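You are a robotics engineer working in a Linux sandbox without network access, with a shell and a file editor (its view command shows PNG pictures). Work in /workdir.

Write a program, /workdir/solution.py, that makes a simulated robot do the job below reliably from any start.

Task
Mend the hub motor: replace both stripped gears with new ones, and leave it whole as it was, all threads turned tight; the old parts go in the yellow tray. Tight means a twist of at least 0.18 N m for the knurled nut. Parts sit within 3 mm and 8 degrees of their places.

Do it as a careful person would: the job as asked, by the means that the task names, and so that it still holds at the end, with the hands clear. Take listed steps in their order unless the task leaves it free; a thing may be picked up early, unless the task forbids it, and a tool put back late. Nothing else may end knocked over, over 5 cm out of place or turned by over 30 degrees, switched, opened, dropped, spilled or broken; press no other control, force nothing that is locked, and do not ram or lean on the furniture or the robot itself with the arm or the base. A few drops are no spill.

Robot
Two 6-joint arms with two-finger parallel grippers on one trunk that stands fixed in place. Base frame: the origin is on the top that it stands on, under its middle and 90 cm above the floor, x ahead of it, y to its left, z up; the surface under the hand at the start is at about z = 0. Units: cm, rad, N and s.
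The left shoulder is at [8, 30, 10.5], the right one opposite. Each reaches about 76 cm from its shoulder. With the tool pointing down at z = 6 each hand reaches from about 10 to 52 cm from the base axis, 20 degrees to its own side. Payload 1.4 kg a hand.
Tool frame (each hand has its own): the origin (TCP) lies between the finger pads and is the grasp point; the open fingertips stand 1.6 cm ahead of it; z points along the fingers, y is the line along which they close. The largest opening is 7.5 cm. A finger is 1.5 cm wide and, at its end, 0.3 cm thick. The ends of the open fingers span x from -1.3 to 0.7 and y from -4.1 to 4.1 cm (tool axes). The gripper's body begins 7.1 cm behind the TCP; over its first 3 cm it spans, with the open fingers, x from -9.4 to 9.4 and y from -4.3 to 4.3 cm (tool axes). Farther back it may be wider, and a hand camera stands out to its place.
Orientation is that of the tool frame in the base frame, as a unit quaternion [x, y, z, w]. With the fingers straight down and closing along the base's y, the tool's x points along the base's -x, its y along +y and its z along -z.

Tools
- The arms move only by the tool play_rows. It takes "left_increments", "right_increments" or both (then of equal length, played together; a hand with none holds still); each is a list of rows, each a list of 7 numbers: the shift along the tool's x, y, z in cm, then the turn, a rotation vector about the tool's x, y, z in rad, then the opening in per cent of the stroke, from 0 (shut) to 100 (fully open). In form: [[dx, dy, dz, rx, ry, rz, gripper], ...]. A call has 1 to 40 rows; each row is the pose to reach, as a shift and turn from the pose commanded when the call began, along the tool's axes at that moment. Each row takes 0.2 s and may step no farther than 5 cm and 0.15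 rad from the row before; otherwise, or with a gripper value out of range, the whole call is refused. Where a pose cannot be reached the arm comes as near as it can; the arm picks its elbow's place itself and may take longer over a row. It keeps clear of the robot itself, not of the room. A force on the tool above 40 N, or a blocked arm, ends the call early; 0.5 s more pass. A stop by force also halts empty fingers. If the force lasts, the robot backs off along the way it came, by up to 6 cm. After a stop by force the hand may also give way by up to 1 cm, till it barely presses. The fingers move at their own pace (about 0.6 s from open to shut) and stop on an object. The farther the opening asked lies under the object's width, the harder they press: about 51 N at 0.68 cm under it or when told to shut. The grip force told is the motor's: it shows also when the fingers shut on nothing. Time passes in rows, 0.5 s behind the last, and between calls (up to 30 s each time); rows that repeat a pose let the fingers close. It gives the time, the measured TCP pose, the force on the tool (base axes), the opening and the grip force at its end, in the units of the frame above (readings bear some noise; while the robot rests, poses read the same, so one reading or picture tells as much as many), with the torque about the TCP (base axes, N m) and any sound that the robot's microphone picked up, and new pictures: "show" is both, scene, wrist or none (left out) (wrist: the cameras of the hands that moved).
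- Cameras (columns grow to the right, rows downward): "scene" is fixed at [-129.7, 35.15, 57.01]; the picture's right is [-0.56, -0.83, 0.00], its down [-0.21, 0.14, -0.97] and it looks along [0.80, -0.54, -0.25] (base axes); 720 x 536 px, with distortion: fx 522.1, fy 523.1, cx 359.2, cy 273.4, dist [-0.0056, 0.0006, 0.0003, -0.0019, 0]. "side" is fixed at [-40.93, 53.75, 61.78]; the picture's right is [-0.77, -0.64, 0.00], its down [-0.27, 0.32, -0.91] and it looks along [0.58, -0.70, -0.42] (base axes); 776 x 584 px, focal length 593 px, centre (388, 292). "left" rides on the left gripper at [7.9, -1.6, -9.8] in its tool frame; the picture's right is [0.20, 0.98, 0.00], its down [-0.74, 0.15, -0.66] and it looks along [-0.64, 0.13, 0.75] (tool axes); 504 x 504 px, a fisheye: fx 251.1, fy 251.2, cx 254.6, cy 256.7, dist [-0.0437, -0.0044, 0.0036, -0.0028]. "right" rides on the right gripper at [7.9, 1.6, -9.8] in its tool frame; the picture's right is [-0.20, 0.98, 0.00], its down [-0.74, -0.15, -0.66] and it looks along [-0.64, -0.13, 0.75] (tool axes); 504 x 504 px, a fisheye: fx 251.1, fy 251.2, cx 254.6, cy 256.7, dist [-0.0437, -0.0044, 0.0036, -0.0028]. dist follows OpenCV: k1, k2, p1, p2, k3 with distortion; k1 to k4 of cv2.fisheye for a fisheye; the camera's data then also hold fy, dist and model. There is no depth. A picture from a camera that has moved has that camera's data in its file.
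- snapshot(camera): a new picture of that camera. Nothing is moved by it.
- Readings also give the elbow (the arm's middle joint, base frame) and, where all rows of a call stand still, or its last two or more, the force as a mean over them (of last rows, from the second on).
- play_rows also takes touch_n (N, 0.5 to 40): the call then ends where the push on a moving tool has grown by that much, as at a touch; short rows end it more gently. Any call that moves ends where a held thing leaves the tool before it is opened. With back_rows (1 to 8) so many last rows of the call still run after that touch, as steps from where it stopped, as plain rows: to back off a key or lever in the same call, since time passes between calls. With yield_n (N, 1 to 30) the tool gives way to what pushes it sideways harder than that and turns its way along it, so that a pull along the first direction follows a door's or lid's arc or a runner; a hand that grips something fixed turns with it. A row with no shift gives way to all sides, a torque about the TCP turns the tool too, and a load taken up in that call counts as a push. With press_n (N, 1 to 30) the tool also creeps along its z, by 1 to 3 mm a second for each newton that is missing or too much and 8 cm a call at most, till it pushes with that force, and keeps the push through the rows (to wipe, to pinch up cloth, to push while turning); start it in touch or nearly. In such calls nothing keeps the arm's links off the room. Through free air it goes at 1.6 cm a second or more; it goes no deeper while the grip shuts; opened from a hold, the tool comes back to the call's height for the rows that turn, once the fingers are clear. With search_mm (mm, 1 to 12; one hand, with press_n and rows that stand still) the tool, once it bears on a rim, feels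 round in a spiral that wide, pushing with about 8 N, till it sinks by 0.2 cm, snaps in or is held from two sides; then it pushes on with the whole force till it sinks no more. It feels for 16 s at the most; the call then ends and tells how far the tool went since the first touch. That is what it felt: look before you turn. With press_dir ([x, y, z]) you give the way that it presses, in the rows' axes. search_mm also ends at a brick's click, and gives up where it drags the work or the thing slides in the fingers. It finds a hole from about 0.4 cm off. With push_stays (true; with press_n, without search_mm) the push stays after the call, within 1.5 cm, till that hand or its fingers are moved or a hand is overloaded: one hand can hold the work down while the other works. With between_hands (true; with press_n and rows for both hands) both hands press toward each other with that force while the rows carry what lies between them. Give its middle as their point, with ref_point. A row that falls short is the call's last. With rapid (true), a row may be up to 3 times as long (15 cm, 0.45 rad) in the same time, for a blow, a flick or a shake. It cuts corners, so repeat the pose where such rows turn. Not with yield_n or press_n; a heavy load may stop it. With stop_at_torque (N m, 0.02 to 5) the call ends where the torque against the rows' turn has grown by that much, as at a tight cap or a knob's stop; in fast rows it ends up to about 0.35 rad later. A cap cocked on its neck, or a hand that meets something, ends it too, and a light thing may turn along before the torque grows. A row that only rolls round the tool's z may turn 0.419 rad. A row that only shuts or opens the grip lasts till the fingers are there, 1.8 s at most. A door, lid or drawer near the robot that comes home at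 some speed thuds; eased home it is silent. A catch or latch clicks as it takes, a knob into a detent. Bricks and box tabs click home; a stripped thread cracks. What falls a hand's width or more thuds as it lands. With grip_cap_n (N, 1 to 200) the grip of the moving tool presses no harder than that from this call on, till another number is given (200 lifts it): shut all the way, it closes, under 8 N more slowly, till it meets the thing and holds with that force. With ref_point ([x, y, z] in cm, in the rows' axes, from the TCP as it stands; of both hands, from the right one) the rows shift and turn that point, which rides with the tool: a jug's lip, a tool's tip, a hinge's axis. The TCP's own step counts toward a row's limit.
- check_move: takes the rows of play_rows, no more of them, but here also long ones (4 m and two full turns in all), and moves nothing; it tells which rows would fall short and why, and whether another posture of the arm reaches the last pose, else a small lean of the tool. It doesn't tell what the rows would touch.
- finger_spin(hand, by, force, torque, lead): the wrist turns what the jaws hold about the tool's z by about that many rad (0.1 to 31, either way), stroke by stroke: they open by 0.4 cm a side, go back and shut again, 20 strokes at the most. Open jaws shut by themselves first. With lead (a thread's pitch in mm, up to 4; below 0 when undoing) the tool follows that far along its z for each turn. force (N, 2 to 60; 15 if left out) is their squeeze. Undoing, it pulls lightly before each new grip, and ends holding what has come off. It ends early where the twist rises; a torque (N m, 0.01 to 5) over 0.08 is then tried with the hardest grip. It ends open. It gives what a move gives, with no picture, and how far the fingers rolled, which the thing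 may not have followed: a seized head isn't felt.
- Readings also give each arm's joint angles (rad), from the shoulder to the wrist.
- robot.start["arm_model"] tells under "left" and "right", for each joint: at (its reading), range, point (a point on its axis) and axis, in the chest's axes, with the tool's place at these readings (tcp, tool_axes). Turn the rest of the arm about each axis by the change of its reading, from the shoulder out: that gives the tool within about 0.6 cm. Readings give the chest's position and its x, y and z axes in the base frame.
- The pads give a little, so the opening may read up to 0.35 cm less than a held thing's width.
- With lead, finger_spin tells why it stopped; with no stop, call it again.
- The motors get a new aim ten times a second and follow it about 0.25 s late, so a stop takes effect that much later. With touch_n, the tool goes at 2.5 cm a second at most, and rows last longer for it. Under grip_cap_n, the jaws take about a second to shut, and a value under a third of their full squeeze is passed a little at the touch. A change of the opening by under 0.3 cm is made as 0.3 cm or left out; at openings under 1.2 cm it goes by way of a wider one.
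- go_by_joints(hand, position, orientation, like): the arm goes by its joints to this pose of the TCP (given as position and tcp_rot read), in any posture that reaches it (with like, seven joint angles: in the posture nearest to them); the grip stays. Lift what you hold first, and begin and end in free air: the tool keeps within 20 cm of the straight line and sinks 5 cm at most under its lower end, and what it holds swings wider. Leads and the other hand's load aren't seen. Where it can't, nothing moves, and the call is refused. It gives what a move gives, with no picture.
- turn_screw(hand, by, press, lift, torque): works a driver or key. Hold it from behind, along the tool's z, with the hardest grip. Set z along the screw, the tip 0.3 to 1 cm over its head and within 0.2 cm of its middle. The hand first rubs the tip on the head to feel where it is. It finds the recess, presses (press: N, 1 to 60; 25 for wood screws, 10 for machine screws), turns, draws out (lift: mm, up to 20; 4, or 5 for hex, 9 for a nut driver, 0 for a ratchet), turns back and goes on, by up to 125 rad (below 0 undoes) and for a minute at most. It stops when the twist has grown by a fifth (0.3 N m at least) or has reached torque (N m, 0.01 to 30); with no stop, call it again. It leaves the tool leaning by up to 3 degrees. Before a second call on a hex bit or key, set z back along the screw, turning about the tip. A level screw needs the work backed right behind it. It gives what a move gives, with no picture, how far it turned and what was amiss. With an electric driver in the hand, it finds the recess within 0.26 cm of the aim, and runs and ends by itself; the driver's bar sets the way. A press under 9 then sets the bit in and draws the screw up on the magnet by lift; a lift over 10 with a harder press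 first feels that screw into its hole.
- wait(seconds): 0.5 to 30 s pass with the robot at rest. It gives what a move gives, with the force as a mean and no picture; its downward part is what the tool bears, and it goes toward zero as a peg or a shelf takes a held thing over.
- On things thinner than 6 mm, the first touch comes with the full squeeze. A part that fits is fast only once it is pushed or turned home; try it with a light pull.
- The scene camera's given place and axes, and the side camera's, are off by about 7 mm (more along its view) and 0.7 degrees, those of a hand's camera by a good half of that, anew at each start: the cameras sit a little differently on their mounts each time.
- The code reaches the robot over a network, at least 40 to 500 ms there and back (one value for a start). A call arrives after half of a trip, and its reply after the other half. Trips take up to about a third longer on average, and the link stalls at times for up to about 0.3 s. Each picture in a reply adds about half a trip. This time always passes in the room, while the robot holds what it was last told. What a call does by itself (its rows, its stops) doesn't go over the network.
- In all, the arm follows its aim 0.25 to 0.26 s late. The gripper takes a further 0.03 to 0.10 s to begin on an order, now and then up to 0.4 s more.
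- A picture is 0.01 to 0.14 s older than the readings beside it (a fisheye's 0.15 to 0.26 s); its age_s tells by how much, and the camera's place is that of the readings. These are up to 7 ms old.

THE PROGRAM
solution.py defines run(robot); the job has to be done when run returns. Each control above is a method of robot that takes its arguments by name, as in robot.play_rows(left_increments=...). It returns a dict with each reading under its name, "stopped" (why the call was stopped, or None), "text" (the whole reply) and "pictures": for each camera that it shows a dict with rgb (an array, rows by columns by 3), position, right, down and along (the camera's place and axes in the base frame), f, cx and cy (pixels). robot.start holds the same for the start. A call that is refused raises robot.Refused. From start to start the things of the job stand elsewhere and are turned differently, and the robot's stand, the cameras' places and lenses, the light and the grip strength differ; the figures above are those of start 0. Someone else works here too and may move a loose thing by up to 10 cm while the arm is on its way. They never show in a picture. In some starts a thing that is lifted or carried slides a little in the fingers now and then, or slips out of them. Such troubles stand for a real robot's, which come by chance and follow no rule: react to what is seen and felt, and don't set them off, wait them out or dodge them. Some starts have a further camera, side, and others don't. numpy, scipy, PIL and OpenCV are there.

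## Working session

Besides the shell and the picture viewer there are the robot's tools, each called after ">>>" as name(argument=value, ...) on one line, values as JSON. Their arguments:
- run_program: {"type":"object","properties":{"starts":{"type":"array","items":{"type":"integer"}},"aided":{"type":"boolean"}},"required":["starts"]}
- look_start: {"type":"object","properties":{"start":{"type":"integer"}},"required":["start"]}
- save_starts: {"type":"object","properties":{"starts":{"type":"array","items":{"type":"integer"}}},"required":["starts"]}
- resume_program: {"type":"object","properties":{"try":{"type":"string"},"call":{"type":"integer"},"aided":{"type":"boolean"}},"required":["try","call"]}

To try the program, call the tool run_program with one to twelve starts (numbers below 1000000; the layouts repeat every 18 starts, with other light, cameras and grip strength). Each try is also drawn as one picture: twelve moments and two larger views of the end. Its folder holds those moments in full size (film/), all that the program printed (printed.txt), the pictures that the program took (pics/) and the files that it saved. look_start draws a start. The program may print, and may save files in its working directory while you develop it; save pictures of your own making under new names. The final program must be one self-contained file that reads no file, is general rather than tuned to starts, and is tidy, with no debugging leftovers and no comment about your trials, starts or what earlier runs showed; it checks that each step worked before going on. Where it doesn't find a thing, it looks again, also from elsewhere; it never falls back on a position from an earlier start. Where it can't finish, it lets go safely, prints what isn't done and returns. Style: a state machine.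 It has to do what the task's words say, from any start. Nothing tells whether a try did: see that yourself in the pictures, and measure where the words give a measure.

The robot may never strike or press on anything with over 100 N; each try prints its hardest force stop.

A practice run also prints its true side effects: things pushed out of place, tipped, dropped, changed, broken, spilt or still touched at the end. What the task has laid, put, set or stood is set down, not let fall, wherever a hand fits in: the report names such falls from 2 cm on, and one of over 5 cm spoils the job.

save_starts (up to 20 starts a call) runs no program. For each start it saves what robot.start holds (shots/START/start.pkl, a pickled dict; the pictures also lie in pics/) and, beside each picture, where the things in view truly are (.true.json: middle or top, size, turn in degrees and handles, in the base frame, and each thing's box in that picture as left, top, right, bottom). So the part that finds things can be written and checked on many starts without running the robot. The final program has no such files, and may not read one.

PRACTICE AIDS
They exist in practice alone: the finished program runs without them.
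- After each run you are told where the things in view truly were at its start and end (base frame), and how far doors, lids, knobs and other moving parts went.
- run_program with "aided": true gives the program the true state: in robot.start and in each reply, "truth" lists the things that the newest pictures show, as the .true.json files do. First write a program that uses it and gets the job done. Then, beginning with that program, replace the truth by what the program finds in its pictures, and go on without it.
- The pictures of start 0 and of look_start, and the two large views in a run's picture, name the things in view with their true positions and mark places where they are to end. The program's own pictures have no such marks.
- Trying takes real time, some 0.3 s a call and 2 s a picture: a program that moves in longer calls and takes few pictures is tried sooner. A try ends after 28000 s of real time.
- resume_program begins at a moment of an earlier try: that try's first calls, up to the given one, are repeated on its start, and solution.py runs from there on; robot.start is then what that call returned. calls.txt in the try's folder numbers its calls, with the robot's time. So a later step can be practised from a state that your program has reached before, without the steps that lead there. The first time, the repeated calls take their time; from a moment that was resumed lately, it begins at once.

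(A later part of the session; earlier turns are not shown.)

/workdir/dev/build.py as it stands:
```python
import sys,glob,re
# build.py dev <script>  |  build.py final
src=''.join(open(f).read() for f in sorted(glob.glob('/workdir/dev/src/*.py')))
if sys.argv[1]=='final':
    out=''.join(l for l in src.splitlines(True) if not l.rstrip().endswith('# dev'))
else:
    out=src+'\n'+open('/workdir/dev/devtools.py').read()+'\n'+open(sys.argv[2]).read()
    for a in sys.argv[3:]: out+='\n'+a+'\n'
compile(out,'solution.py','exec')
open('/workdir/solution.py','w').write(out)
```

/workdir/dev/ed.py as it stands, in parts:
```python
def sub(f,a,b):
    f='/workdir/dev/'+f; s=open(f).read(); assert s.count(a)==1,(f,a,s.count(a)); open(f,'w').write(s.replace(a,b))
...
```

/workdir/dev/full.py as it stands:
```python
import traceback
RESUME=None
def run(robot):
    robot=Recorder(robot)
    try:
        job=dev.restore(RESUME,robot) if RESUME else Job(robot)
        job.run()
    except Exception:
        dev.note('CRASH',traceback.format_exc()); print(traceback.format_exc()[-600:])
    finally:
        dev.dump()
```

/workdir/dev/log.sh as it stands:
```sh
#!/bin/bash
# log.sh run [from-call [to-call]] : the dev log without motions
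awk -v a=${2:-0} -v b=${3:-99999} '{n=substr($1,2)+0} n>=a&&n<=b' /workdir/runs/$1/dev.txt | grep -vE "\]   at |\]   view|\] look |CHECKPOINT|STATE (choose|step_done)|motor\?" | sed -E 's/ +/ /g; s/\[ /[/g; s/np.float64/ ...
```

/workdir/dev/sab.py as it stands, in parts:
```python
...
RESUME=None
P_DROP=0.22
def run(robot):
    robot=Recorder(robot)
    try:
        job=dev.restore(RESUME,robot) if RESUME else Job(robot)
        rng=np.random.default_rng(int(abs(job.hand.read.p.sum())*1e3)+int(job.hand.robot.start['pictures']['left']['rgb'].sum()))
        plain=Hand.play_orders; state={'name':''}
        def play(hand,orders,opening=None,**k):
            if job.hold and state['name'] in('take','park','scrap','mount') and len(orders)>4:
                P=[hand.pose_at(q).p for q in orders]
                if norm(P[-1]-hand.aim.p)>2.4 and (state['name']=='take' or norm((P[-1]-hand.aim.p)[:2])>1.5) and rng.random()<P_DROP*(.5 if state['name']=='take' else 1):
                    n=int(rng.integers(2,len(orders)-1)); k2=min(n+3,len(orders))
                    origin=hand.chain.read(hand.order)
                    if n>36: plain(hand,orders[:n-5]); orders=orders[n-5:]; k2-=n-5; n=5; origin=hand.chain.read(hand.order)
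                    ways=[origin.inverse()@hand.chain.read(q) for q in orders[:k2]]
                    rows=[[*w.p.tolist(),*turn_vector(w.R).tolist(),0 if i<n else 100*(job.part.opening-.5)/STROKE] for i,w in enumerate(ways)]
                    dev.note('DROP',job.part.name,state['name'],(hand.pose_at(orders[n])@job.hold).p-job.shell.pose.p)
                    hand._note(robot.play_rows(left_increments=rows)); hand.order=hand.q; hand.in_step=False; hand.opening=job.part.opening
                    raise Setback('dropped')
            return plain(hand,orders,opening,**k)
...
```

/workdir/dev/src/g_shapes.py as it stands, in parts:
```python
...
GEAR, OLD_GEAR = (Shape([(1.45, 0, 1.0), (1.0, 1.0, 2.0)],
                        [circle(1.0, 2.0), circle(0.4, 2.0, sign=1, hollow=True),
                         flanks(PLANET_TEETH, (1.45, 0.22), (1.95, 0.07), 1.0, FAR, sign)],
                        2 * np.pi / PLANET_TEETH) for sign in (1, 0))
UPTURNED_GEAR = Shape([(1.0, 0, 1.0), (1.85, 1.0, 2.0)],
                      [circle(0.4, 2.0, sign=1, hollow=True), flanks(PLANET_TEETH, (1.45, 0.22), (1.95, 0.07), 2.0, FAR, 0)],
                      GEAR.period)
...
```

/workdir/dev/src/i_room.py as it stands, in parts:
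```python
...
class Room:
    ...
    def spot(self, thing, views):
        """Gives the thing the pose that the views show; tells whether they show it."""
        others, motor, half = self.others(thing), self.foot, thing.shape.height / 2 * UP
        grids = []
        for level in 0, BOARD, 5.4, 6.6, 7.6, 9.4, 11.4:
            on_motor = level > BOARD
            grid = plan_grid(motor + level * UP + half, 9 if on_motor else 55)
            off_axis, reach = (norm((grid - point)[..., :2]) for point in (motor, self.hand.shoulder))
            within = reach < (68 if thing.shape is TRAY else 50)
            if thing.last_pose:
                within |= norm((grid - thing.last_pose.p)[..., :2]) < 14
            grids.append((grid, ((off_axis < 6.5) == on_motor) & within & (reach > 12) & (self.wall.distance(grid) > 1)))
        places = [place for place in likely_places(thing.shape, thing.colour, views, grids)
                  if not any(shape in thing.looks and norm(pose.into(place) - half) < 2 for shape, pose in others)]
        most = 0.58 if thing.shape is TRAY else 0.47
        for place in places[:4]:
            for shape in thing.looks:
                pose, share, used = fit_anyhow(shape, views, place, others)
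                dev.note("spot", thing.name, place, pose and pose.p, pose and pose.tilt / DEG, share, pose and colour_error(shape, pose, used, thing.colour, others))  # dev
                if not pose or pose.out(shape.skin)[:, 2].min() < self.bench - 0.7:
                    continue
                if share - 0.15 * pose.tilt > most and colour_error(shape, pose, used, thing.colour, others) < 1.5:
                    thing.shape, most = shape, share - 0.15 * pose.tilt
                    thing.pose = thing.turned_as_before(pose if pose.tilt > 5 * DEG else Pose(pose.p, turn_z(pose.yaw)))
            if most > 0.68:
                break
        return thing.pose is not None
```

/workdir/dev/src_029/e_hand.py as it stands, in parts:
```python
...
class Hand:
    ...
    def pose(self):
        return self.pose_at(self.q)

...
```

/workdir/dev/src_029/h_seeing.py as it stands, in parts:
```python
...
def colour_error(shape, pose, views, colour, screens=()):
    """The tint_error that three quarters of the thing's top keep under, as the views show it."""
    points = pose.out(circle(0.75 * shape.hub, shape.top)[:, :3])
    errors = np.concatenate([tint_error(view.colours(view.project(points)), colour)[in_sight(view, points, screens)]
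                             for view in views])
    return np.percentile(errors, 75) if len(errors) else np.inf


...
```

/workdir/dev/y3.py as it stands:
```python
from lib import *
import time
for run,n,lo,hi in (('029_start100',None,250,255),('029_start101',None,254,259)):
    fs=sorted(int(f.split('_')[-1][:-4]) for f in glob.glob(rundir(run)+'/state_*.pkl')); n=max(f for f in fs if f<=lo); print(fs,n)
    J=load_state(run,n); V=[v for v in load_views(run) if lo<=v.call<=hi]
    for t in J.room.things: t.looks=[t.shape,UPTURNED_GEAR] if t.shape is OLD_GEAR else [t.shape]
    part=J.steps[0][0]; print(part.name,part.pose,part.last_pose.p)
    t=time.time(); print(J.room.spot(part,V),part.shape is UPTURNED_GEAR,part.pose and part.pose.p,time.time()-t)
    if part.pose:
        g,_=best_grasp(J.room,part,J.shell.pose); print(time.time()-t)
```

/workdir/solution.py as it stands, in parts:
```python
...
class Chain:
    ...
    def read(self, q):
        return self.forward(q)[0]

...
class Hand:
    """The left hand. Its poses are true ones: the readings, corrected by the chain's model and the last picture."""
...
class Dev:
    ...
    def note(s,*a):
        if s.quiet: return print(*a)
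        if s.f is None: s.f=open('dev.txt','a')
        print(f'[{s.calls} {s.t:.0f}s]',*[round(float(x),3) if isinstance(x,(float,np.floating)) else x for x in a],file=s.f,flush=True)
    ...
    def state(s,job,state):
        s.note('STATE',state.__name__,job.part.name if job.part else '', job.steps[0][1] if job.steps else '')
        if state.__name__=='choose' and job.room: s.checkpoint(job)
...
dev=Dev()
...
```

```bash
cd /workdir/dev; python - <<'E'
s=open('sab.py').read()
s=s.replace("if job.hold and state['name'] in('take','park','scrap','mount') and len(orders)>4:","if job.hold and state['name']=='scrap' and len(orders)>4 and len(drops)<4:")
s=s.replace("P_DROP=0.22","P_DROP=0.7; drops=[]")
s=s.replace("                    dev.note('DROP'","                    drops.append(1); dev.note('DROP'")
s=s.replace("        plain=Hand.play_orders;","        job.steps=job.steps[:9]\n        plain=Hand.play_orders;")
open('sab2.py','w').write(s)
E
python build.py dev sab2.py; grep -n "job.steps=job.steps" /workdir/solution.py
```

```text
2026:        job.steps=job.steps[:9]
```

>>> run_program(starts=[108,109,110,111,112,113], aided=true)

```text
start 108: the program ran to its end; ended at 501 s after 224 calls; force stops 0; side effects: none; picture: runs/030_start108/film.png
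truly, at the start (base frame, cm): planet gear middle [23.5, 15.0, 2.2], turned -175.0 degrees; planet gear middle [38.1, 15.9, 2.2], turned 86.0 degrees; motor cover middle [31.8, 6.3, 8.6], turned -90.0 degrees; seal spacer middle [31.8, 6.3, 10.9], turned -90.0 degrees; knurled nut middle [31.8, 6.3, 11.9], turned -90.0 degrees; yellow tray top [36.2, -21.1, 1.6], turned -90.0 degrees; scrap tray middle [36.2, -21.1, 2.7], turned -90.0 degrees; crimp press sliding table middle [54.0, -36.0, 3.8], slid to 12.0 (shut 0.0, open 12.0); wheel hub bearing middle [32.0, -47.0, 4.1], slid to 0.0 (shut 0.0, open 0.7); programmer start button middle [56.0, -18.2, 4.8], slid to -0.0 (shut 0.0, open 0.3); wheel hub middle [32.0, -47.0, 1.9], turned 0.0 degrees; motor shell middle [31.8, 6.3, 7.3], turned -90.0 degrees; programmer speed limit dial middle [59.5, -12.2, 6.6], turned to 0.0 degrees (shut 0.0, open 120.0); crimp press ram middle [66.5, -36.0, 16.7], slid to -0.0 (shut 0.0, open 3.6); pack charger mode dial middle [58.8, 25.3, 7.4], turned to 0.0 degrees (shut 0.0, open 120.0); pack charger start button middle [57.7, 18.3, 6.2], slid to -0.0 (shut 0.0, open 0.3)
truly, at the end (base frame, cm): planet gear middle [31.8, 3.3, 6.4], turned -90.0 degrees; planet gear middle [23.5, 15.0, 2.2], turned -175.0 degrees; planet gear middle [38.1, 15.9, 2.2], turned 86.0 degrees; gear retainer middle [39.7, 40.1, 0.6], turned -66.0 degrees; motor cover middle [21.7, 49.9, 1.8], turned -1.0 degrees; seal spacer middle [30.4, 41.5, 0.5], turned -27.0 degrees; knurled nut middle [32.2, 34.0, 0.6], turned -107.0 degrees; stripped gear middle [36.9, -19.7, 2.6], turned 27.0 degrees; stripped gear middle [37.5, -25.4, 2.6], turned -100.0 degrees; yellow tray top [36.2, -21.1, 1.6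], turned -90.0 degrees; wheel hub bearing middle [32.0, -47.0, 4.1], slid to 0.0 (shut 0.0, open 0.7); wheel hub middle [32.0, -47.0, 1.9], turned 0.0 degrees; scrap tray middle [36.2, -21.1, 2.7], turned -90.0 degrees; wheel hub bearing middle [26.0, -56.0, 4.1], slid to 0.0 (shut 0.0, open 0.7); crimp press sliding table middle [54.0, -36.0, 3.8], slid to 12.0 (shut 0.0, open 12.0); motor shell middle [31.8, 6.3, 7.3], turned -90.0 degrees
truly, parts that move: crimp press sliding table slides from 0 (shut) to 120 (open) mm: 120 at the start, 120 to 120 on the way, 120 at the end; wheel hub bearing slides from 0 (shut) to 7 (open) mm: 0 at the start, 0 to 0 on the way, 0 at the end; programmer start button slides from 0 (shut) to 3 (open) mm: -0 at the start, -0 to -0 on the way, -0 at the end; programmer speed limit dial turns from 0 (shut) to 120 (open) degrees: 0 at the start, 0 to 0 on the way, 0 at the end; crimp press ram slides from 0 (shut) to 36 (open) mm: -0 at the start, -0 to -0 on the way, -0 at the end; pack charger mode dial turns from 0 (shut) to 120 (open) degrees: 0 at the start, 0 to 0 on the way, 0 at the end; pack charger start button slides from 0 (shut) to 3 (open) mm: -0 at the start, -0 to -0 on the way, -0 at the end; load tester load button slides from 0 (shut) to 3 (open) mm: -0 at the start, -0 to -0 on the way, -0 at the end
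Setback: dropped
The motor is mended.

start 109: the program ran to its end; ended at 1087 s after 356 calls; force stops 0; side effects: none; picture: runs/030_start109/film.png
truly, at the start (base frame, cm): planet gear middle [20.5, 17.4, 2.2], turned -88.0 degrees; planet gear middle [23.3, 26.3, 1.0], turned -117.0 degrees; motor cover middle [31.8, 6.3, 8.6], turned -90.0 degrees; seal spacer middle [31.8, 6.3, 10.9], turned -90.0 degrees; knurled nut middle [31.8, 6.3, 11.9], turned -90.0 degrees; yellow tray top [36.2, -21.1, 1.6], turned -90.0 degrees; scrap tray middle [36.2, -21.1, 2.7], turned -90.0 degrees; crimp press sliding table middle [54.0, -36.0, 3.8], slid to 12.0 (shut 0.0, open 12.0); wheel hub bearing middle [32.0, -47.0, 4.1], slid to 0.0 (shut 0.0, open 0.7); wheel hub middle [32.0, -47.0, 1.9], turned 0.0 degrees; motor shell middle [31.8, 6.3, 7.3], turned -90.0 degrees; crimp press ram middle [66.5, -36.0, 16.7], slid to -0.0 (shut 0.0, open 3.6); pack charger mode dial middle [58.8, 25.3, 7.4], turned to 0.0 degrees (shut 0.0, open 120.0); wheel hub bearing middle [26.0, -56.0, 4.1], slid to 0.0 (shut 0.0, open 0.7); motor leaflet middle [48.2, 3.0, 14.9], turned -90.0 degrees; motor repair board middle [31.4, -1.9, 1.4], turned -90.0 degrees
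truly, at the end (base frame, cm): planet gear middle [31.8, 3.3, 6.4], turned -90.0 degrees; planet gear middle [20.5, 17.4, 2.2], turned -88.0 degrees; planet gear middle [23.3, 26.3, 1.0], turned -117.0 degrees; gear retainer middle [17.7, 52.6, 0.6], turned -20.0 degrees; motor cover middle [31.5, 46.7, 1.8], turned -12.0 degrees; seal spacer middle [39.6, 36.8, 0.5], turned -42.0 degrees; knurled nut middle [32.3, 34.4, 0.6], turned 89.0 degrees; stripped gear middle [31.0, 18.3, 2.6], turned 76.0 degrees; stripped gear middle [29.3, 7.7, 6.4], turned -38.0 degrees; yellow tray top [36.2, -21.1, 1.6], turned -90.0 degrees; wheel hub bearing middle [32.0, -47.0, 4.1], slid to 0.0 (shut 0.0, open 0.7); wheel hub middle [32.0, -47.0, 1.9], turned 0.0 degrees; scrap tray middle [36.2, -21.1, 2.7], turned -90.0 degrees; crimp press sliding table middle [54.0, -36.0, 3.8], slid to 12.0 (shut 0.0, open 12.0); wheel hub bearing middle [26.0, -56.0, 4.1], slid to 0.0 (shut 0.0, open 0.7); motor shell middle [31.8, 6.3, 7.3], turned -90.0 degrees
truly, parts that move: crimp press sliding table slides from 0 (shut) to 120 (open) mm: 120 at the start, 120 to 120 on the way, 120 at the end; wheel hub bearing slides from 0 (shut) to 7 (open) mm: 0 at the start, 0 to 0 on the way, 0 at the end; crimp press ram slides from 0 (shut) to 36 (open) mm: -0 at the start, -0 to -0 on the way, -0 at the end; pack charger mode dial turns from 0 (shut) to 120 (open) degrees: 0 at the start, 0 to 0 on the way, 0 at the end; bearing press sliding table slides from 0 (shut) to 120 (open) mm: 120 at the start, 120 to 120 on the way, 120 at the end; service bench left top drawer slides from 0 (shut) to 368 (open) mm: 0 at the start, 0 to 0 on the way, 0 at the end; load tester load button slides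 from 0 (shut) to 3 (open) mm: -0 at the start, -0 to -0 on the way, -0 at the end; pack charger start button slides from 0 (shut) to 3 (open) mm: -0 at the start, -0 to -0 on the way, -0 at the end
Setback: dropped
Setback: there is no way to hold the stripped gear
Setback: there is no way to hold the stripped gear
Setback: the stripped gear was not found
Setback: there is no way to hold the stripped gear
Setback: the stripped gear is not where it was
Setback: the stripped gear was not found
Setback: the stripped gear was not found
Setback: the stripped gear is not where it was
Not done: scrap the stripped gear, scrap the stripped gear.

start 110: the program ran to its end; ended at 485 s after 243 calls; force stops 0; side effects: none; picture: runs/030_start110/film.png
truly, at the start (base frame, cm): planet gear middle [22.1, 16.7, 2.2], turned 19.0 degrees; planet gear middle [30.6, 15.6, 2.2], turned -65.0 degrees; motor cover middle [31.8, 6.3, 8.6], turned -90.0 degrees; seal spacer middle [31.8, 6.3, 10.9], turned -90.0 degrees; knurled nut middle [31.8, 6.3, 11.9], turned -90.0 degrees; yellow tray top [36.2, -21.1, 1.6], turned -90.0 degrees; scrap tray middle [36.2, -21.1, 2.7], turned -90.0 degrees; crimp press sliding table middle [54.0, -36.0, 3.8], slid to 12.0 (shut 0.0, open 12.0); wheel hub bearing middle [32.0, -47.0, 4.1], slid to 0.0 (shut 0.0, open 0.7); wheel hub middle [32.0, -47.0, 1.9], turned 0.0 degrees; motor shell middle [31.8, 6.3, 7.3], turned -90.0 degrees; crimp press ram middle [66.5, -36.0, 16.7], slid to -0.0 (shut 0.0, open 3.6); pack charger mode dial middle [58.8, 25.3, 7.4], turned to 0.0 degrees (shut 0.0, open 120.0); wheel hub bearing middle [26.0, -56.0, 4.1], slid to 0.0 (shut 0.0, open 0.7); wheel hub middle [26.0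, -56.0, 1.9], turned 0.0 degrees; motor leaflet middle [48.2, 3.0, 14.9], turned -90.0 degrees
truly, at the end (base frame, cm): planet gear middle [31.8, 3.3, 6.4], turned -90.0 degrees; planet gear middle [22.1, 16.7, 2.2], turned 19.0 degrees; planet gear middle [30.6, 15.6, 2.2], turned -64.0 degrees; gear retainer middle [39.9, 41.0, 0.6], turned -67.0 degrees; motor cover middle [33.7, 53.4, 1.8], turned -5.0 degrees; seal spacer middle [29.5, 42.1, 0.5], turned -74.0 degrees; knurled nut middle [32.7, 35.0, 0.6], turned -102.0 degrees; stripped gear middle [38.3, -20.0, 2.6], turned 21.0 degrees; stripped gear middle [35.0, -18.9, 3.2], turned -67.0 degrees; yellow tray top [36.2, -21.1, 1.6], turned -90.0 degrees; wheel hub bearing middle [32.0, -47.0, 4.1], slid to 0.0 (shut 0.0, open 0.7); wheel hub middle [32.0, -47.0, 1.9], turned 0.0 degrees; scrap tray middle [36.2, -21.1, 2.7], turned -90.0 degrees; wheel hub bearing middle [26.0, -56.0, 4.1], slid to 0.0 (shut 0.0, open 0.7); crimp press sliding table middle [54.0, -36.0, 3.8], slid to 12.0 (shut 0.0, open 12.0); wheel hub middle [26.0, -56.0, 1.9], turned 0.0 degrees
truly, parts that move: crimp press sliding table slides from 0 (shut) to 120 (open) mm: 120 at the start, 120 to 120 on the way, 120 at the end; wheel hub bearing slides from 0 (shut) to 7 (open) mm: 0 at the start, 0 to 0 on the way, 0 at the end; crimp press ram slides from 0 (shut) to 36 (open) mm: -0 at the start, -0 to -0 on the way, -0 at the end; pack charger mode dial turns from 0 (shut) to 120 (open) degrees: 0 at the start, 0 to 0 on the way, 0 at the end; load tester load button slides from 0 (shut) to 3 (open) mm: -0 at the start, -0 to -0 on the way, -0 at the end; service bench left top drawer slides from 0 (shut) to 368 (open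) mm: 0 at the start, 0 to 0 on the way, 0 at the end; pack charger start button slides from 0 (shut) to 3 (open) mm: -0 at the start, -0 to -0 on the way, -0 at the end; bearing press sliding table slides from 0 (shut) to 120 (open) mm: 120 at the start, 120 to 120 on the way, 120 at the end
Setback: dropped
The motor is mended.

start 111: the program ran to its end; ended at 534 s after 234 calls; force stops 0; side effects: motor worn was dropped, not set down; picture: runs/030_start111/film.png
truly, at the start (base frame, cm): planet gear middle [21.1, 20.7, 2.2], turned -162.0 degrees; planet gear middle [29.2, 16.6, 2.2], turned 6.0 degrees; motor cover middle [31.8, 6.3, 8.6], turned -90.0 degrees; seal spacer middle [31.8, 6.3, 10.9], turned -90.0 degrees; knurled nut middle [31.8, 6.3, 11.9], turned -90.0 degrees; yellow tray top [36.2, -21.1, 1.6], turned -90.0 degrees; scrap tray middle [36.2, -21.1, 2.7], turned -90.0 degrees; crimp press sliding table middle [54.0, -36.0, 3.8], slid to 12.0 (shut 0.0, open 12.0); wheel hub bearing middle [32.0, -47.0, 4.1], slid to 0.0 (shut 0.0, open 0.7); wheel hub middle [32.0, -47.0, 1.9], turned 0.0 degrees; motor shell middle [31.8, 6.3, 7.3], turned -90.0 degrees; programmer speed limit dial middle [59.5, -12.2, 6.6], turned to 0.0 degrees (shut 0.0, open 120.0); crimp press ram middle [66.5, -36.0, 16.7], slid to -0.0 (shut 0.0, open 3.6); pack charger mode dial middle [58.8, 25.3, 7.4], turned to 0.0 degrees (shut 0.0, open 120.0); wheel hub bearing middle [26.0, -56.0, 4.1], slid to 0.0 (shut 0.0, open 0.7); motor leaflet middle [48.2, 3.0, 14.9], turned -90.0 degrees
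truly, at the end (base frame, cm): planet gear middle [31.8, 3.3, 6.4], turned -90.0 degrees; planet gear middle [21.1, 20.7, 2.2], turned -161.0 degrees; planet gear middle [29.2, 16.6, 2.2], turned 6.0 degrees; gear retainer middle [39.8, 40.3, 0.6], turned -68.0 degrees; motor cover middle [22.3, 50.9, 1.8], turned 6.0 degrees; seal spacer middle [31.2, 42.8, 0.5], turned 32.0 degrees; knurled nut middle [32.1, 35.1, 0.6], turned 100.0 degrees; stripped gear middle [36.7, -19.6, 2.6], turned 22.0 degrees; stripped gear middle [37.4, -25.3, 2.6], turned -145.0 degrees; yellow tray top [36.2, -21.2, 1.6], turned -90.0 degrees; wheel hub bearing middle [32.0, -47.0, 4.1], slid to 0.0 (shut 0.0, open 0.7); wheel hub middle [32.0, -47.0, 1.9], turned 0.0 degrees; scrap tray middle [36.2, -21.2, 2.7], turned -90.0 degrees; crimp press sliding table middle [54.0, -36.0, 3.8], slid to 12.0 (shut 0.0, open 12.0); wheel hub bearing middle [26.0, -56.0, 4.1], slid to 0.0 (shut 0.0, open 0.7); wheel hub middle [26.0, -56.0, 1.9], turned 0.0 degrees
truly, parts that move: crimp press sliding table slides from 0 (shut) to 120 (open) mm: 120 at the start, 120 to 120 on the way, 120 at the end; wheel hub bearing slides from 0 (shut) to 7 (open) mm: 0 at the start, 0 to 0 on the way, 0 at the end; programmer speed limit dial turns from 0 (shut) to 120 (open) degrees: 0 at the start, 0 to 0 on the way, 0 at the end; crimp press ram slides from 0 (shut) to 36 (open) mm: -0 at the start, -0 to -0 on the way, -0 at the end; pack charger mode dial turns from 0 (shut) to 120 (open) degrees: 0 at the start, 0 to 0 on the way, 0 at the end; load tester load button slides from 0 (shut) to 3 (open) mm: -0 at the start, -0 to -0 on the way, -0 at the end; bearing press sliding table slides from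 0 (shut) to 120 (open) mm: 120 at the start, 120 to 120 on the way, 120 at the end; service bench left top drawer slides from 0 (shut) to 368 (open) mm: 0 at the start, 0 to 0 on the way, 0 at the end
Setback: dropped
The motor is mended.

start 112: the program ran to its end; ended at 557 s after 242 calls; force stops 0; side effects: motor worn was dropped, not set down; picture: runs/030_start112/film.png
truly, at the start (base frame, cm): planet gear middle [25.3, 23.1, 2.2], turned 157.0 degrees; planet gear middle [36.9, 17.4, 2.2], turned -56.0 degrees; motor cover middle [31.8, 6.3, 8.6], turned -90.0 degrees; seal spacer middle [31.8, 6.3, 10.9], turned -90.0 degrees; knurled nut middle [31.8, 6.3, 11.9], turned -90.0 degrees; yellow tray top [36.2, -21.1, 1.6], turned -90.0 degrees; scrap tray middle [36.2, -21.1, 2.7], turned -90.0 degrees; crimp press sliding table middle [54.0, -36.0, 3.8], slid to 12.0 (shut 0.0, open 12.0); wheel hub bearing middle [32.0, -47.0, 4.1], slid to 0.0 (shut 0.0, open 0.7); wheel hub middle [32.0, -47.0, 1.9], turned 0.0 degrees; motor shell middle [31.8, 6.3, 7.3], turned -90.0 degrees; crimp press ram middle [66.5, -36.0, 16.7], slid to -0.0 (shut 0.0, open 3.6); pack charger mode dial middle [58.8, 25.3, 7.4], turned to 0.0 degrees (shut 0.0, open 120.0); wheel hub bearing middle [26.0, -56.0, 4.1], slid to 0.0 (shut 0.0, open 0.7); motor leaflet middle [48.2, 3.0, 14.9], turned -90.0 degrees; motor repair board middle [31.4, -1.9, 1.4], turned -90.0 degrees
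truly, at the end (base frame, cm): planet gear middle [31.8, 3.3, 6.4], turned -90.0 degrees; planet gear middle [25.3, 23.1, 2.2], turned 157.0 degrees; planet gear middle [36.9, 17.4, 2.2], turned -55.0 degrees; gear retainer middle [39.0, 42.0, 0.6], turned -104.0 degrees; motor cover middle [32.0, 54.3, 1.8], turned -3.0 degrees; seal spacer middle [29.2, 42.6, 0.5], turned -56.0 degrees; knurled nut middle [31.8, 35.3, 0.6], turned -106.0 degrees; stripped gear middle [38.8, -26.0, 3.1], turned -176.0 degrees; stripped gear middle [37.0, -18.7, 2.6], turned -71.0 degrees; yellow tray top [36.2, -21.1, 1.6], turned -90.0 degrees; wheel hub bearing middle [32.0, -47.0, 4.1], slid to 0.0 (shut 0.0, open 0.7); wheel hub middle [32.0, -47.0, 1.9], turned 0.0 degrees; scrap tray middle [36.2, -21.1, 2.7], turned -90.0 degrees; wheel hub bearing middle [26.0, -56.0, 4.1], slid to 0.0 (shut 0.0, open 0.7); crimp press sliding table middle [54.0, -36.0, 3.8], slid to 12.0 (shut 0.0, open 12.0); wheel hub middle [26.0, -56.0, 1.9], turned 0.0 degrees
truly, parts that move: crimp press sliding table slides from 0 (shut) to 120 (open) mm: 120 at the start, 120 to 120 on the way, 120 at the end; wheel hub bearing slides from 0 (shut) to 7 (open) mm: 0 at the start, 0 to 0 on the way, 0 at the end; crimp press ram slides from 0 (shut) to 36 (open) mm: -0 at the start, -0 to -0 on the way, -0 at the end; pack charger mode dial turns from 0 (shut) to 120 (open) degrees: 0 at the start, 0 to 0 on the way, 0 at the end; bearing press sliding table slides from 0 (shut) to 120 (open) mm: 120 at the start, 120 to 120 on the way, 120 at the end; load tester load button slides from 0 (shut) to 3 (open) mm: -0 at the start, -0 to -0 on the way, -0 at the end; service bench left top drawer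 slides from 0 (shut) to 368 (open) mm: 0 at the start, 0 to 0 on the way, 0 at the end; pack charger start button slides from 0 (shut) to 3 (open) mm: -0 at the start, -0 to -0 on the way, -0 at the end
Setback: dropped
Setback: there is no way to hold the stripped gear
Setback: there is no way to hold the stripped gear
Setback: there is no way to hold the stripped gear
The motor is mended.

start 113: the program ran to its end; ended at 493 s after 246 calls; force stops 0; side effects: none; picture: runs/030_start113/film.png
truly, at the start (base frame, cm): planet gear middle [19.8, 9.1, 2.0], turned 83.0 degrees; planet gear middle [24.0, 21.2, 2.2], turned -46.0 degrees; motor cover middle [31.8, 6.3, 8.6], turned -90.0 degrees; seal spacer middle [31.8, 6.3, 10.9], turned -90.0 degrees; knurled nut middle [31.8, 6.3, 11.9], turned -90.0 degrees; yellow tray top [36.2, -21.1, 1.6], turned -90.0 degrees; scrap tray middle [36.2, -21.1, 2.7], turned -90.0 degrees; crimp press sliding table middle [54.0, -36.0, 3.8], slid to 12.0 (shut 0.0, open 12.0); wheel hub bearing middle [32.0, -47.0, 4.1], slid to 0.0 (shut 0.0, open 0.7); programmer start button middle [56.0, -18.2, 4.8], slid to -0.0 (shut 0.0, open 0.3); wheel hub middle [32.0, -47.0, 1.9], turned 0.0 degrees; motor shell middle [31.8, 6.3, 7.3], turned -90.0 degrees; programmer speed limit dial middle [59.5, -12.2, 6.6], turned to 0.0 degrees (shut 0.0, open 120.0); crimp press ram middle [66.5, -36.0, 16.7], slid to -0.0 (shut 0.0, open 3.6); pack charger mode dial middle [58.8, 25.3, 7.4], turned to 0.0 degrees (shut 0.0, open 120.0); pack charger start button middle [57.7, 18.3, 6.2], slid to -0.0 (shut 0.0, open 0.3)
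truly, at the end (base frame, cm): planet gear middle [31.8, 3.3, 6.4], turned -90.0 degrees; planet gear middle [19.7, 9.1, 2.0], turned 83.0 degrees; planet gear middle [24.0, 21.2, 2.2], turned -46.0 degrees; gear retainer middle [40.1, 40.0, 0.6], turned -67.0 degrees; motor cover middle [33.4, 52.3, 1.8], turned -13.0 degrees; seal spacer middle [29.8, 40.8, 0.5], turned -20.0 degrees; knurled nut middle [32.8, 33.8, 0.6], turned -111.0 degrees; stripped gear middle [36.4, -18.9, 2.6], turned 48.0 degrees; stripped gear middle [37.0, -23.6, 2.6], turned -78.0 degrees; yellow tray top [36.2, -21.1, 1.6], turned -90.0 degrees; wheel hub bearing middle [32.0, -47.0, 4.1], slid to 0.0 (shut 0.0, open 0.7); wheel hub middle [32.0, -47.0, 1.9], turned 0.0 degrees; scrap tray middle [36.2, -21.1, 2.7], turned -90.0 degrees; wheel hub bearing middle [26.0, -56.0, 4.1], slid to 0.0 (shut 0.0, open 0.7); crimp press sliding table middle [54.0, -36.0, 3.8], slid to 12.0 (shut 0.0, open 12.0); motor shell middle [31.8, 6.3, 7.3], turned -90.0 degrees
truly, parts that move: crimp press sliding table slides from 0 (shut) to 120 (open) mm: 120 at the start, 120 to 120 on the way, 120 at the end; wheel hub bearing slides from 0 (shut) to 7 (open) mm: 0 at the start, 0 to 0 on the way, 0 at the end; programmer start button slides from 0 (shut) to 3 (open) mm: -0 at the start, -0 to -0 on the way, -0 at the end; programmer speed limit dial turns from 0 (shut) to 120 (open) degrees: 0 at the start, 0 to 0 on the way, 0 at the end; crimp press ram slides from 0 (shut) to 36 (open) mm: -0 at the start, -0 to -0 on the way, -0 at the end; pack charger mode dial turns from 0 (shut) to 120 (open) degrees: 0 at the start, 0 to 0 on the way, 0 at the end; pack charger start button slides from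 0 (shut) to 3 (open) mm: -0 at the start, -0 to -0 on the way, -0 at the end; load tester load button slides from 0 (shut) to 3 (open) mm: -0 at the start, -0 to -0 on the way, -0 at the end
Setback: dropped
The motor is mended.
```

```bash
cd /workdir/dev; for s in 108 109 110 111 112 113; do echo == $s; n=$(grep -m1 DROP /workdir/runs/030_start$s/dev.txt | sed -E 's/^\[([0-9]+).*/\1/'); ./log.sh 030_start$s $n | grep -vE "travel|motor motor|None None|STATE" | sed -E "s/\('planet gear', [^)]*\), //g; s/\('gear retainer', [^)]*\), //g" | awk '!/spot/ || $(NF-1)>0.45' | cut -c1-150 | uniq -f2 | head -$([ $s = 109 ] && echo 30 || echo 18); done
```

```text
== 108
[213 456s] hold stripped gear [0.41 0.13 -0.02 -0.53 0.71 -1.97] 0.744 pad [-0.12 0.01 1.54]
[213 456s] confirm yellow tray [-0.71 2.47 -0. ] 90.529 0.442 0.658
[213 456s] tray? 0.836 [[0.5 0. 0. ]]
[213 456s] tray stance [36.42 -22.78 4.35] 40.0 1.2
[213 456s] DROP stripped gear scrap [5.1 -30.27 7.47]
[214 460s] SETBACK dropped
[214 460s] TRUTH [('stripped gear', [36.9, -19.7, 2.6], 0), ('stripped gear', [37.5, -25.4, 2.6], 0)]
[223 472s] spot stripped gear [38.29 -25.48 2.07] [38.24 -25.16 1.28] 3.349 0.659 0.501
[223 472s] spot stripped gear [38.29 -25.48 2.07] [37.84 -24.96 1.29] 12.628 0.559 1.852
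[223 472s] TRUTH [('stripped gear', [36.9, -19.7, 2.6], 0), ('stripped gea
== 109
[199 380s] hold stripped gear [0.34 0.18 -0.07 -0.21 -1.19 -0.62] 0.682 pad [-0.03 0.04 1.67]
[199 380s] tray stance [35.46 -18.43 4.83] 35.0 1.2
[199 380s] DROP stripped gear scrap [-2.37 7.28 10.11]
[200 385s] SETBACK dropped
[200 385s] TRUTH [('stripped gear
[209 395s] spot stripped gear [27.45 10.36 10.44] [27.24 10.62 9.78] 15.12 0.454 1.365
[209 395s] spot stripped gear [31.45 5.86 6.44] [31.17 4.74 4.68] 36.41 0.659 1.188
[209 395s] spot stripped gear [31.45 5.86 6.44] [30.57 4.96 5.55] 51.671 0.482 1.228
[209 395s] TRUTH [('stripped gear
[209 395s] SETBACK there is no way to hold the stripped gear
[209 395s] TRUTH [('stripped gear
[216 437s] spot stripped gear [31.45 5.86 6.44] [30.9 5.56 5.22] 40.039 0.5 1.114
[216 437s] spot stripped gear [41.95 -0.14 2.24] [42.22 0.32 1.59] 42.944 0.618 1.182
[216 437s] TRUTH [('stripped gear', [31.0, 18.3, 2.6], 115), ('stripped ge
[216 437s] SETBACK there is no way to hold the stripped gear
[216 437s] TRUTH [('stripped gear', [31.0, 18.3, 2.6], 115), ('stripped ge
[230 489s] spot stripped gear [31.45 5.86 6.44] [30.39 6.57 6.2 ] 47.56 0.467 1.178
[230 489s] spot stripped gear [41.95 -9.64 2.24] [42.1 -10.12 0.94] 40.266 0.573 1.175
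[238 521s] spot stripped gear [31.45 5.86 6.44] [30.86 5.5 5.17] 42.044 0.5 1.05
[238 521s] spot stripped gear [31.45 5.86 6.44] [30.01 5.99 6.19] 49.553 0.512 1.241
[246 557s] SETBACK the stripped gear was not found
[246 557s] TRUTH [('gear retainer', [17.7, 52.6, 0.6], 0)]
[260 622s] spot stripped gear [31.45 5.86 6.44] [31.34 5.36 4.67] 46.395 0.493 0.739
[268 644s] spot stripped gear [41.95 -4.14 2.24] [40.92 -4.3 1.94] 41.485 0.58 1.209
[268 644s] spot stripped gear [41.95 -4.14 2.24] [41.13 -3.46 2.02] 45.273 0.561 1.211
[268 644s] spot stripped gear [31.45 5.86 6.44] [31.06 5.47 5.01] 42.194 0.59 1.086
[268 644s] spot stripped gear [31.45 5.86 6.44] [30.93 4.83 4.9 ] 39.297 0.511 1.192
[268 644s] TRUTH [('stripped gear
[268 644s] SETBACK there is no way to hold the stripped gear
[268 644s] TRUTH [('stripped gear
== 110
[189 364s] hold stripped gear [1.12 -0.51 0.17 -0.55 -1.27 -0.3 ] 0.744 pad [0.1 -0.02 1.69]
[189 364s] tray stance [35.91 -18.75 4.4 ] 30.0 1.074
[189 364s] DROP stripped gear scrap [-4.82 8.99 9.67]
[190 370s] SETBACK dropped
[190 370s] TRUTH [('stripped gear
[199 381s] spot stripped gear [26.75 14.24 2.12] [26.69 14.28 1.13] 0.993 0.716 0.147
[199 381s] spot stripped gear [26.75 14.24 2.12] [27.86 13.79 1.61] 41.242 0.571 1.121
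[199 381s] TRUTH [('stripped gear
[199 381s] grasp stripped gear 1.251 lean 0.0 rolls 49.543 None
[201 392s] confirm stripped gear [-0.18 0.34 0. ] 51.501 0.8 0.327
[203 394s] confirm stripped gear [-0.24 -0.12 0. ] 51.252 0.619 0.453
[209 404s] hold stripped gear [0.1 0.44 0.1 0.36 -0.67 -0.49] 0.732 pad [0. 0.04 1.53]
[209 404s] tray stance [35.87 -19.43 4.19] 35.0 1.2
[211 415s] hold stripped gear [0.03 0.03 0.02 -0.57 0.26 -0.05] 0.45 pad [0. 0.05 1.53]
[211 415s] confirm yellow tray [3.88 1.08 -0. ] 90.624 0.69 0.74
[211 415s] tray? 0.934 [[-0.5 0. 0. ]]
[211 415s] tray stance [36.24 -19.32 4.18] 35.0 1.2
[214 422s] set down [36.88 -20.57 2.99] 35.451 -0.075
== 111
[223 477s] hold stripped gear [0.5 -0.36 0.01 1.24 0.34 -0.04] 0.641 pad [-0.08 -0. 1.58]
[223 477s] tray stance [36.93 -24. 4.49] 40.0 1.2
[223 477s] DROP stripped gear scrap [4.96 -29.72 9.72]
[224 486s] SETBACK dropped
[224 486s] TRUTH [('stripped gear
[233 499s] spot stripped gear [32.07 5.09 6.28] [32.3 5.02 4.23] 3.197 0.489 0.894
[233 499s] spot stripped gear [39.82 -27.66 2.08] [39.67 -27.12 2.36] 33.254 0.618 1.477
[233 499s] TRUTH [('stripped gear', [36.7, -19.6, 2.6], 0), ('stripped gea
== 112
[192 377s] DROP stripped gear scrap [3.76 -23.56 9.13]
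[193 380s] SETBACK dropped
[193 380s] TRUTH [('stripped gear
[202 391s] spot stripped gear [42.81 -16.03 2.05] [42.56 -16.49 0.98] 53.104 0.543 1.079
[202 391s] spot stripped gear [40.81 -30.28 2.05] [40.02 -29.55 1.06] 36.067 0.615 0.638
[202 391s] spot stripped gear [42.56 -11.03 2.05] [42.33 -11.63 0.66] 44.504 0.578 1.113
[202 391s] spot stripped gear [42.56 -11.03 2.05] [41.88 -10.42 1.55] 43.576 0.5 1.064
[202 391s] TRUTH [('stripped gear', [38.8, -26.0, 3.1], 90), ('stripped ge
[202 391s] SETBACK there is no way to hold the stripped gear
[202 391s] TRUTH [('stripped gear', [38.8, -26.0, 3.1], 90), ('stripped ge
[209 430s] spot stripped gear [44.06 -16.78 0.85] [44. -17.34 0.31] 50.512 0.603 1.038
[209 430s] spot stripped gear [40.31 -30.28 2.05] [39.31 -29.11 1.28] 37.827 0.667 0.573
[209 430s] spot stripped gear [40.31 -30.28 2.05] [40.2 -29.65 0.81] 31.076 0.529 0.501
[209 430s] spot stripped gear [45.56 -32.03 2.05] [45.81 -31.01 1.65] 25.653 0.466 1.906
[209 430s] TRUTH [('stripped gear', [38.8, -26.0, 3.1], 90), ('stripped ge
[209 430s] SETBACK there is no way to hold the stripped gear
[209 430s] TRUTH [('stripped gear', [38.8, -26.0, 3.1], 90), ('stripped ge
[216 469s] spot stripped gear [42.56 -15.78 2.05] [42.36 -16.62 1.62] 48.153 0.603 0.975
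== 113
[192 369s] hold stripped gear [-0.3 -0.28 -0.06 0.18 -1.87 -1.05] 0.744 pad [0.01 -0. 1.62]
[192 369s] tray stance [36.33 -17.97 4.97] 35.0 1.2
[192 369s] DROP stripped gear scrap [-7.83 3.62 8.44]
[193 378s] SETBACK dropped
[193 378s] TRUTH [('stripped gear
[202 388s] spot stripped gear [23.79 10.5 2.58] [23.8 10.63 1.55] 0.685 0.751 0.2
[202 388s] TRUTH [('stripped gear
[202 388s] grasp stripped gear 0.356 lean 21.0 rolls 22.403 None
[204 401s] confirm stripped gear [-0.28 0.06 0. ] -6.023 0.793 0.347
[206 403s] confirm stripped gear [0.11 0.24 0. ] -5.859 0.754 0.871
[212 412s] hold stripped gear [0.34 0.16 -0.06 -0.22 0.78 0.47] 0.718 pad [0.05 0.01 1.78]
[212 412s] tray stance [36.44 -18.12 4.86] 35.0 1.2
[214 423s] hold stripped gear [-0.36 0.06 0.16 -0.49 -1.6 -1.04] 0.675 pad [0.06 -0. 1.78]
[214 423s] confirm yellow tray [0.12 0.53 -0. ] 91.278 0.595 0.556
[214 423s] tray? 0.971 [[0. 0. 0.]]
[214 423s] tray stance [36.44 -18.07 4.89] 35.0 1.2
[220 434s] set down [36.98 -18.93 2.25] 14.946 0.376
[224 438s] patch [8.4375]
```

```bash
cd /workdir/dev; cat > p.py <<'E'
from ed import *
sub('src/i_room.py',"""                if share - 0.15 * pose.tilt > most and colour_error(shape, pose, used, thing.colour, others) < 1.5:
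                    thing.shape, most = shape, share - 0.15 * pose.tilt
""","""                off_colour = colour_error(shape, pose, used, thing.colour, others)
                if off_colour < 1.5 and (score := share - pose.tilt * (0.15 + 0.3 * off_colour)) > most:
                    thing.shape, most = shape, score
""")
s=open('full.py').read().replace("        job.run()","""        for t in job.room.things: t.looks=[t.shape,UPTURNED_GEAR] if t.shape is OLD_GEAR else [t.shape]
        job.steps=[x for x in job.steps if x[1]=='scrap']
        job.run()""")
open('res.py','w').write(s)
E
python p.py; python y3.py | grep -E "^(True|False|grasp)"; grep -nE "^(24[7-9]|250)\b" /workdir/runs/029_start100/calls.txt | cut -c1-150; python build.py dev res.py "RESUME='/workdir/runs/029_start100/state_249.pkl'"; python --version
```

```text
True True [ 38.7  -10.8    2.46] 35.12642574310303
grasp stripped gear 0.012577373033260342 lean 16.0 rolls -17.212755006008194 None
True True [ 35.97 -10.15   1.51] 13.421822309494019
grasp stripped gear 0.8556824023221155 lean 12.0 rolls 20.91388127805091 None
247:247 504.8 s play_rows
248:248 505.7 s go_by_joints
249:249 507.0 s play_rows
250:250 509.8 s play_rows
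Python 3.13.15
```

>>> resume_program(try="029_start100", call=249, aided=true)

```text
start 100: the program ran to its end; ended at 594 s after 31 calls; force stops 0; side effects: none; picture: runs/031_start100/film.png
truly, at the start (base frame, cm): planet gear middle [24.3, 21.3, 2.2], turned -12.0 degrees; planet gear middle [30.4, 20.7, 2.2], turned 175.0 degrees; motor cover middle [31.8, 6.3, 8.6], turned -90.0 degrees; seal spacer middle [31.8, 6.3, 10.9], turned -90.0 degrees; knurled nut middle [31.8, 6.3, 11.9], turned -90.0 degrees; yellow tray top [36.2, -21.1, 1.6], turned -90.0 degrees; scrap tray middle [36.2, -21.1, 2.7], turned -90.0 degrees; crimp press sliding table middle [54.0, -36.0, 3.8], slid to 12.0 (shut 0.0, open 12.0); wheel hub bearing middle [32.0, -47.0, 4.1], slid to 0.0 (shut 0.0, open 0.7); wheel hub middle [32.0, -47.0, 1.9], turned 0.0 degrees; motor shell middle [31.8, 6.3, 7.3], turned -90.0 degrees; crimp press ram middle [66.5, -36.0, 16.7], slid to -0.0 (shut 0.0, open 3.6); pack charger mode dial middle [58.8, 25.3, 7.4], turned to 0.0 degrees (shut 0.0, open 120.0); wheel hub bearing middle [26.0, -56.0, 4.1], slid to 0.0 (shut 0.0, open 0.7); wheel hub middle [26.0, -56.0, 1.9], turned 0.0 degrees; motor leaflet middle [48.2, 3.0, 14.9], turned -90.0 degrees
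truly, at the end (base frame, cm): planet gear middle [31.8, 3.3, 6.4], turned -90.0 degrees; planet gear middle [24.3, 21.3, 2.2], turned -12.0 degrees; planet gear middle [30.4, 20.7, 2.2], turned 175.0 degrees; gear retainer middle [40.1, 41.2, 0.6], turned -66.0 degrees; motor cover middle [32.9, 53.7, 1.8], turned -3.0 degrees; seal spacer middle [30.5, 41.8, 0.5], turned -27.0 degrees; knurled nut middle [32.9, 34.4, 0.6], turned -103.0 degrees; stripped gear middle [36.6, -19.7, 2.6], turned 22.0 degrees; stripped gear middle [36.4, -24.6, 2.6], turned -35.0 degrees; yellow tray top [36.2, -21.2, 1.6], turned -90.0 degrees; wheel hub bearing middle [32.0, -47.0, 4.1], slid to 0.0 (shut 0.0, open 0.7); wheel hub middle [32.0, -47.0, 1.9], turned 0.0 degrees; scrap tray middle [36.2, -21.2, 2.7], turned -90.0 degrees; wheel hub bearing middle [26.0, -56.0, 4.1], slid to 0.0 (shut 0.0, open 0.7); crimp press sliding table middle [54.0, -36.0, 3.8], slid to 12.0 (shut 0.0, open 12.0); wheel hub middle [26.0, -56.0, 1.9], turned 0.0 degrees
truly, parts that move: crimp press sliding table slides from 0 (shut) to 120 (open) mm: 120 at the start, 120 to 120 on the way, 120 at the end; wheel hub bearing slides from 0 (shut) to 7 (open) mm: 0 at the start, 0 to 0 on the way, 0 at the end; crimp press ram slides from 0 (shut) to 36 (open) mm: -0 at the start, -0 to -0 on the way, -0 at the end; pack charger mode dial turns from 0 (shut) to 120 (open) degrees: 0 at the start, 0 to 0 on the way, 0 at the end; service bench left top drawer slides from 0 (shut) to 368 (open) mm: 0 at the start, 0 to 0 on the way, 0 at the end; load tester load button slides from 0 (shut) to 3 (open) mm: -0 at the start, -0 to -0 on the way, -0 at the end; bearing press sliding table slides from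 0 (shut) to 120 (open) mm: 120 at the start, 120 to 120 on the way, 120 at the end
The motor is mended.
```

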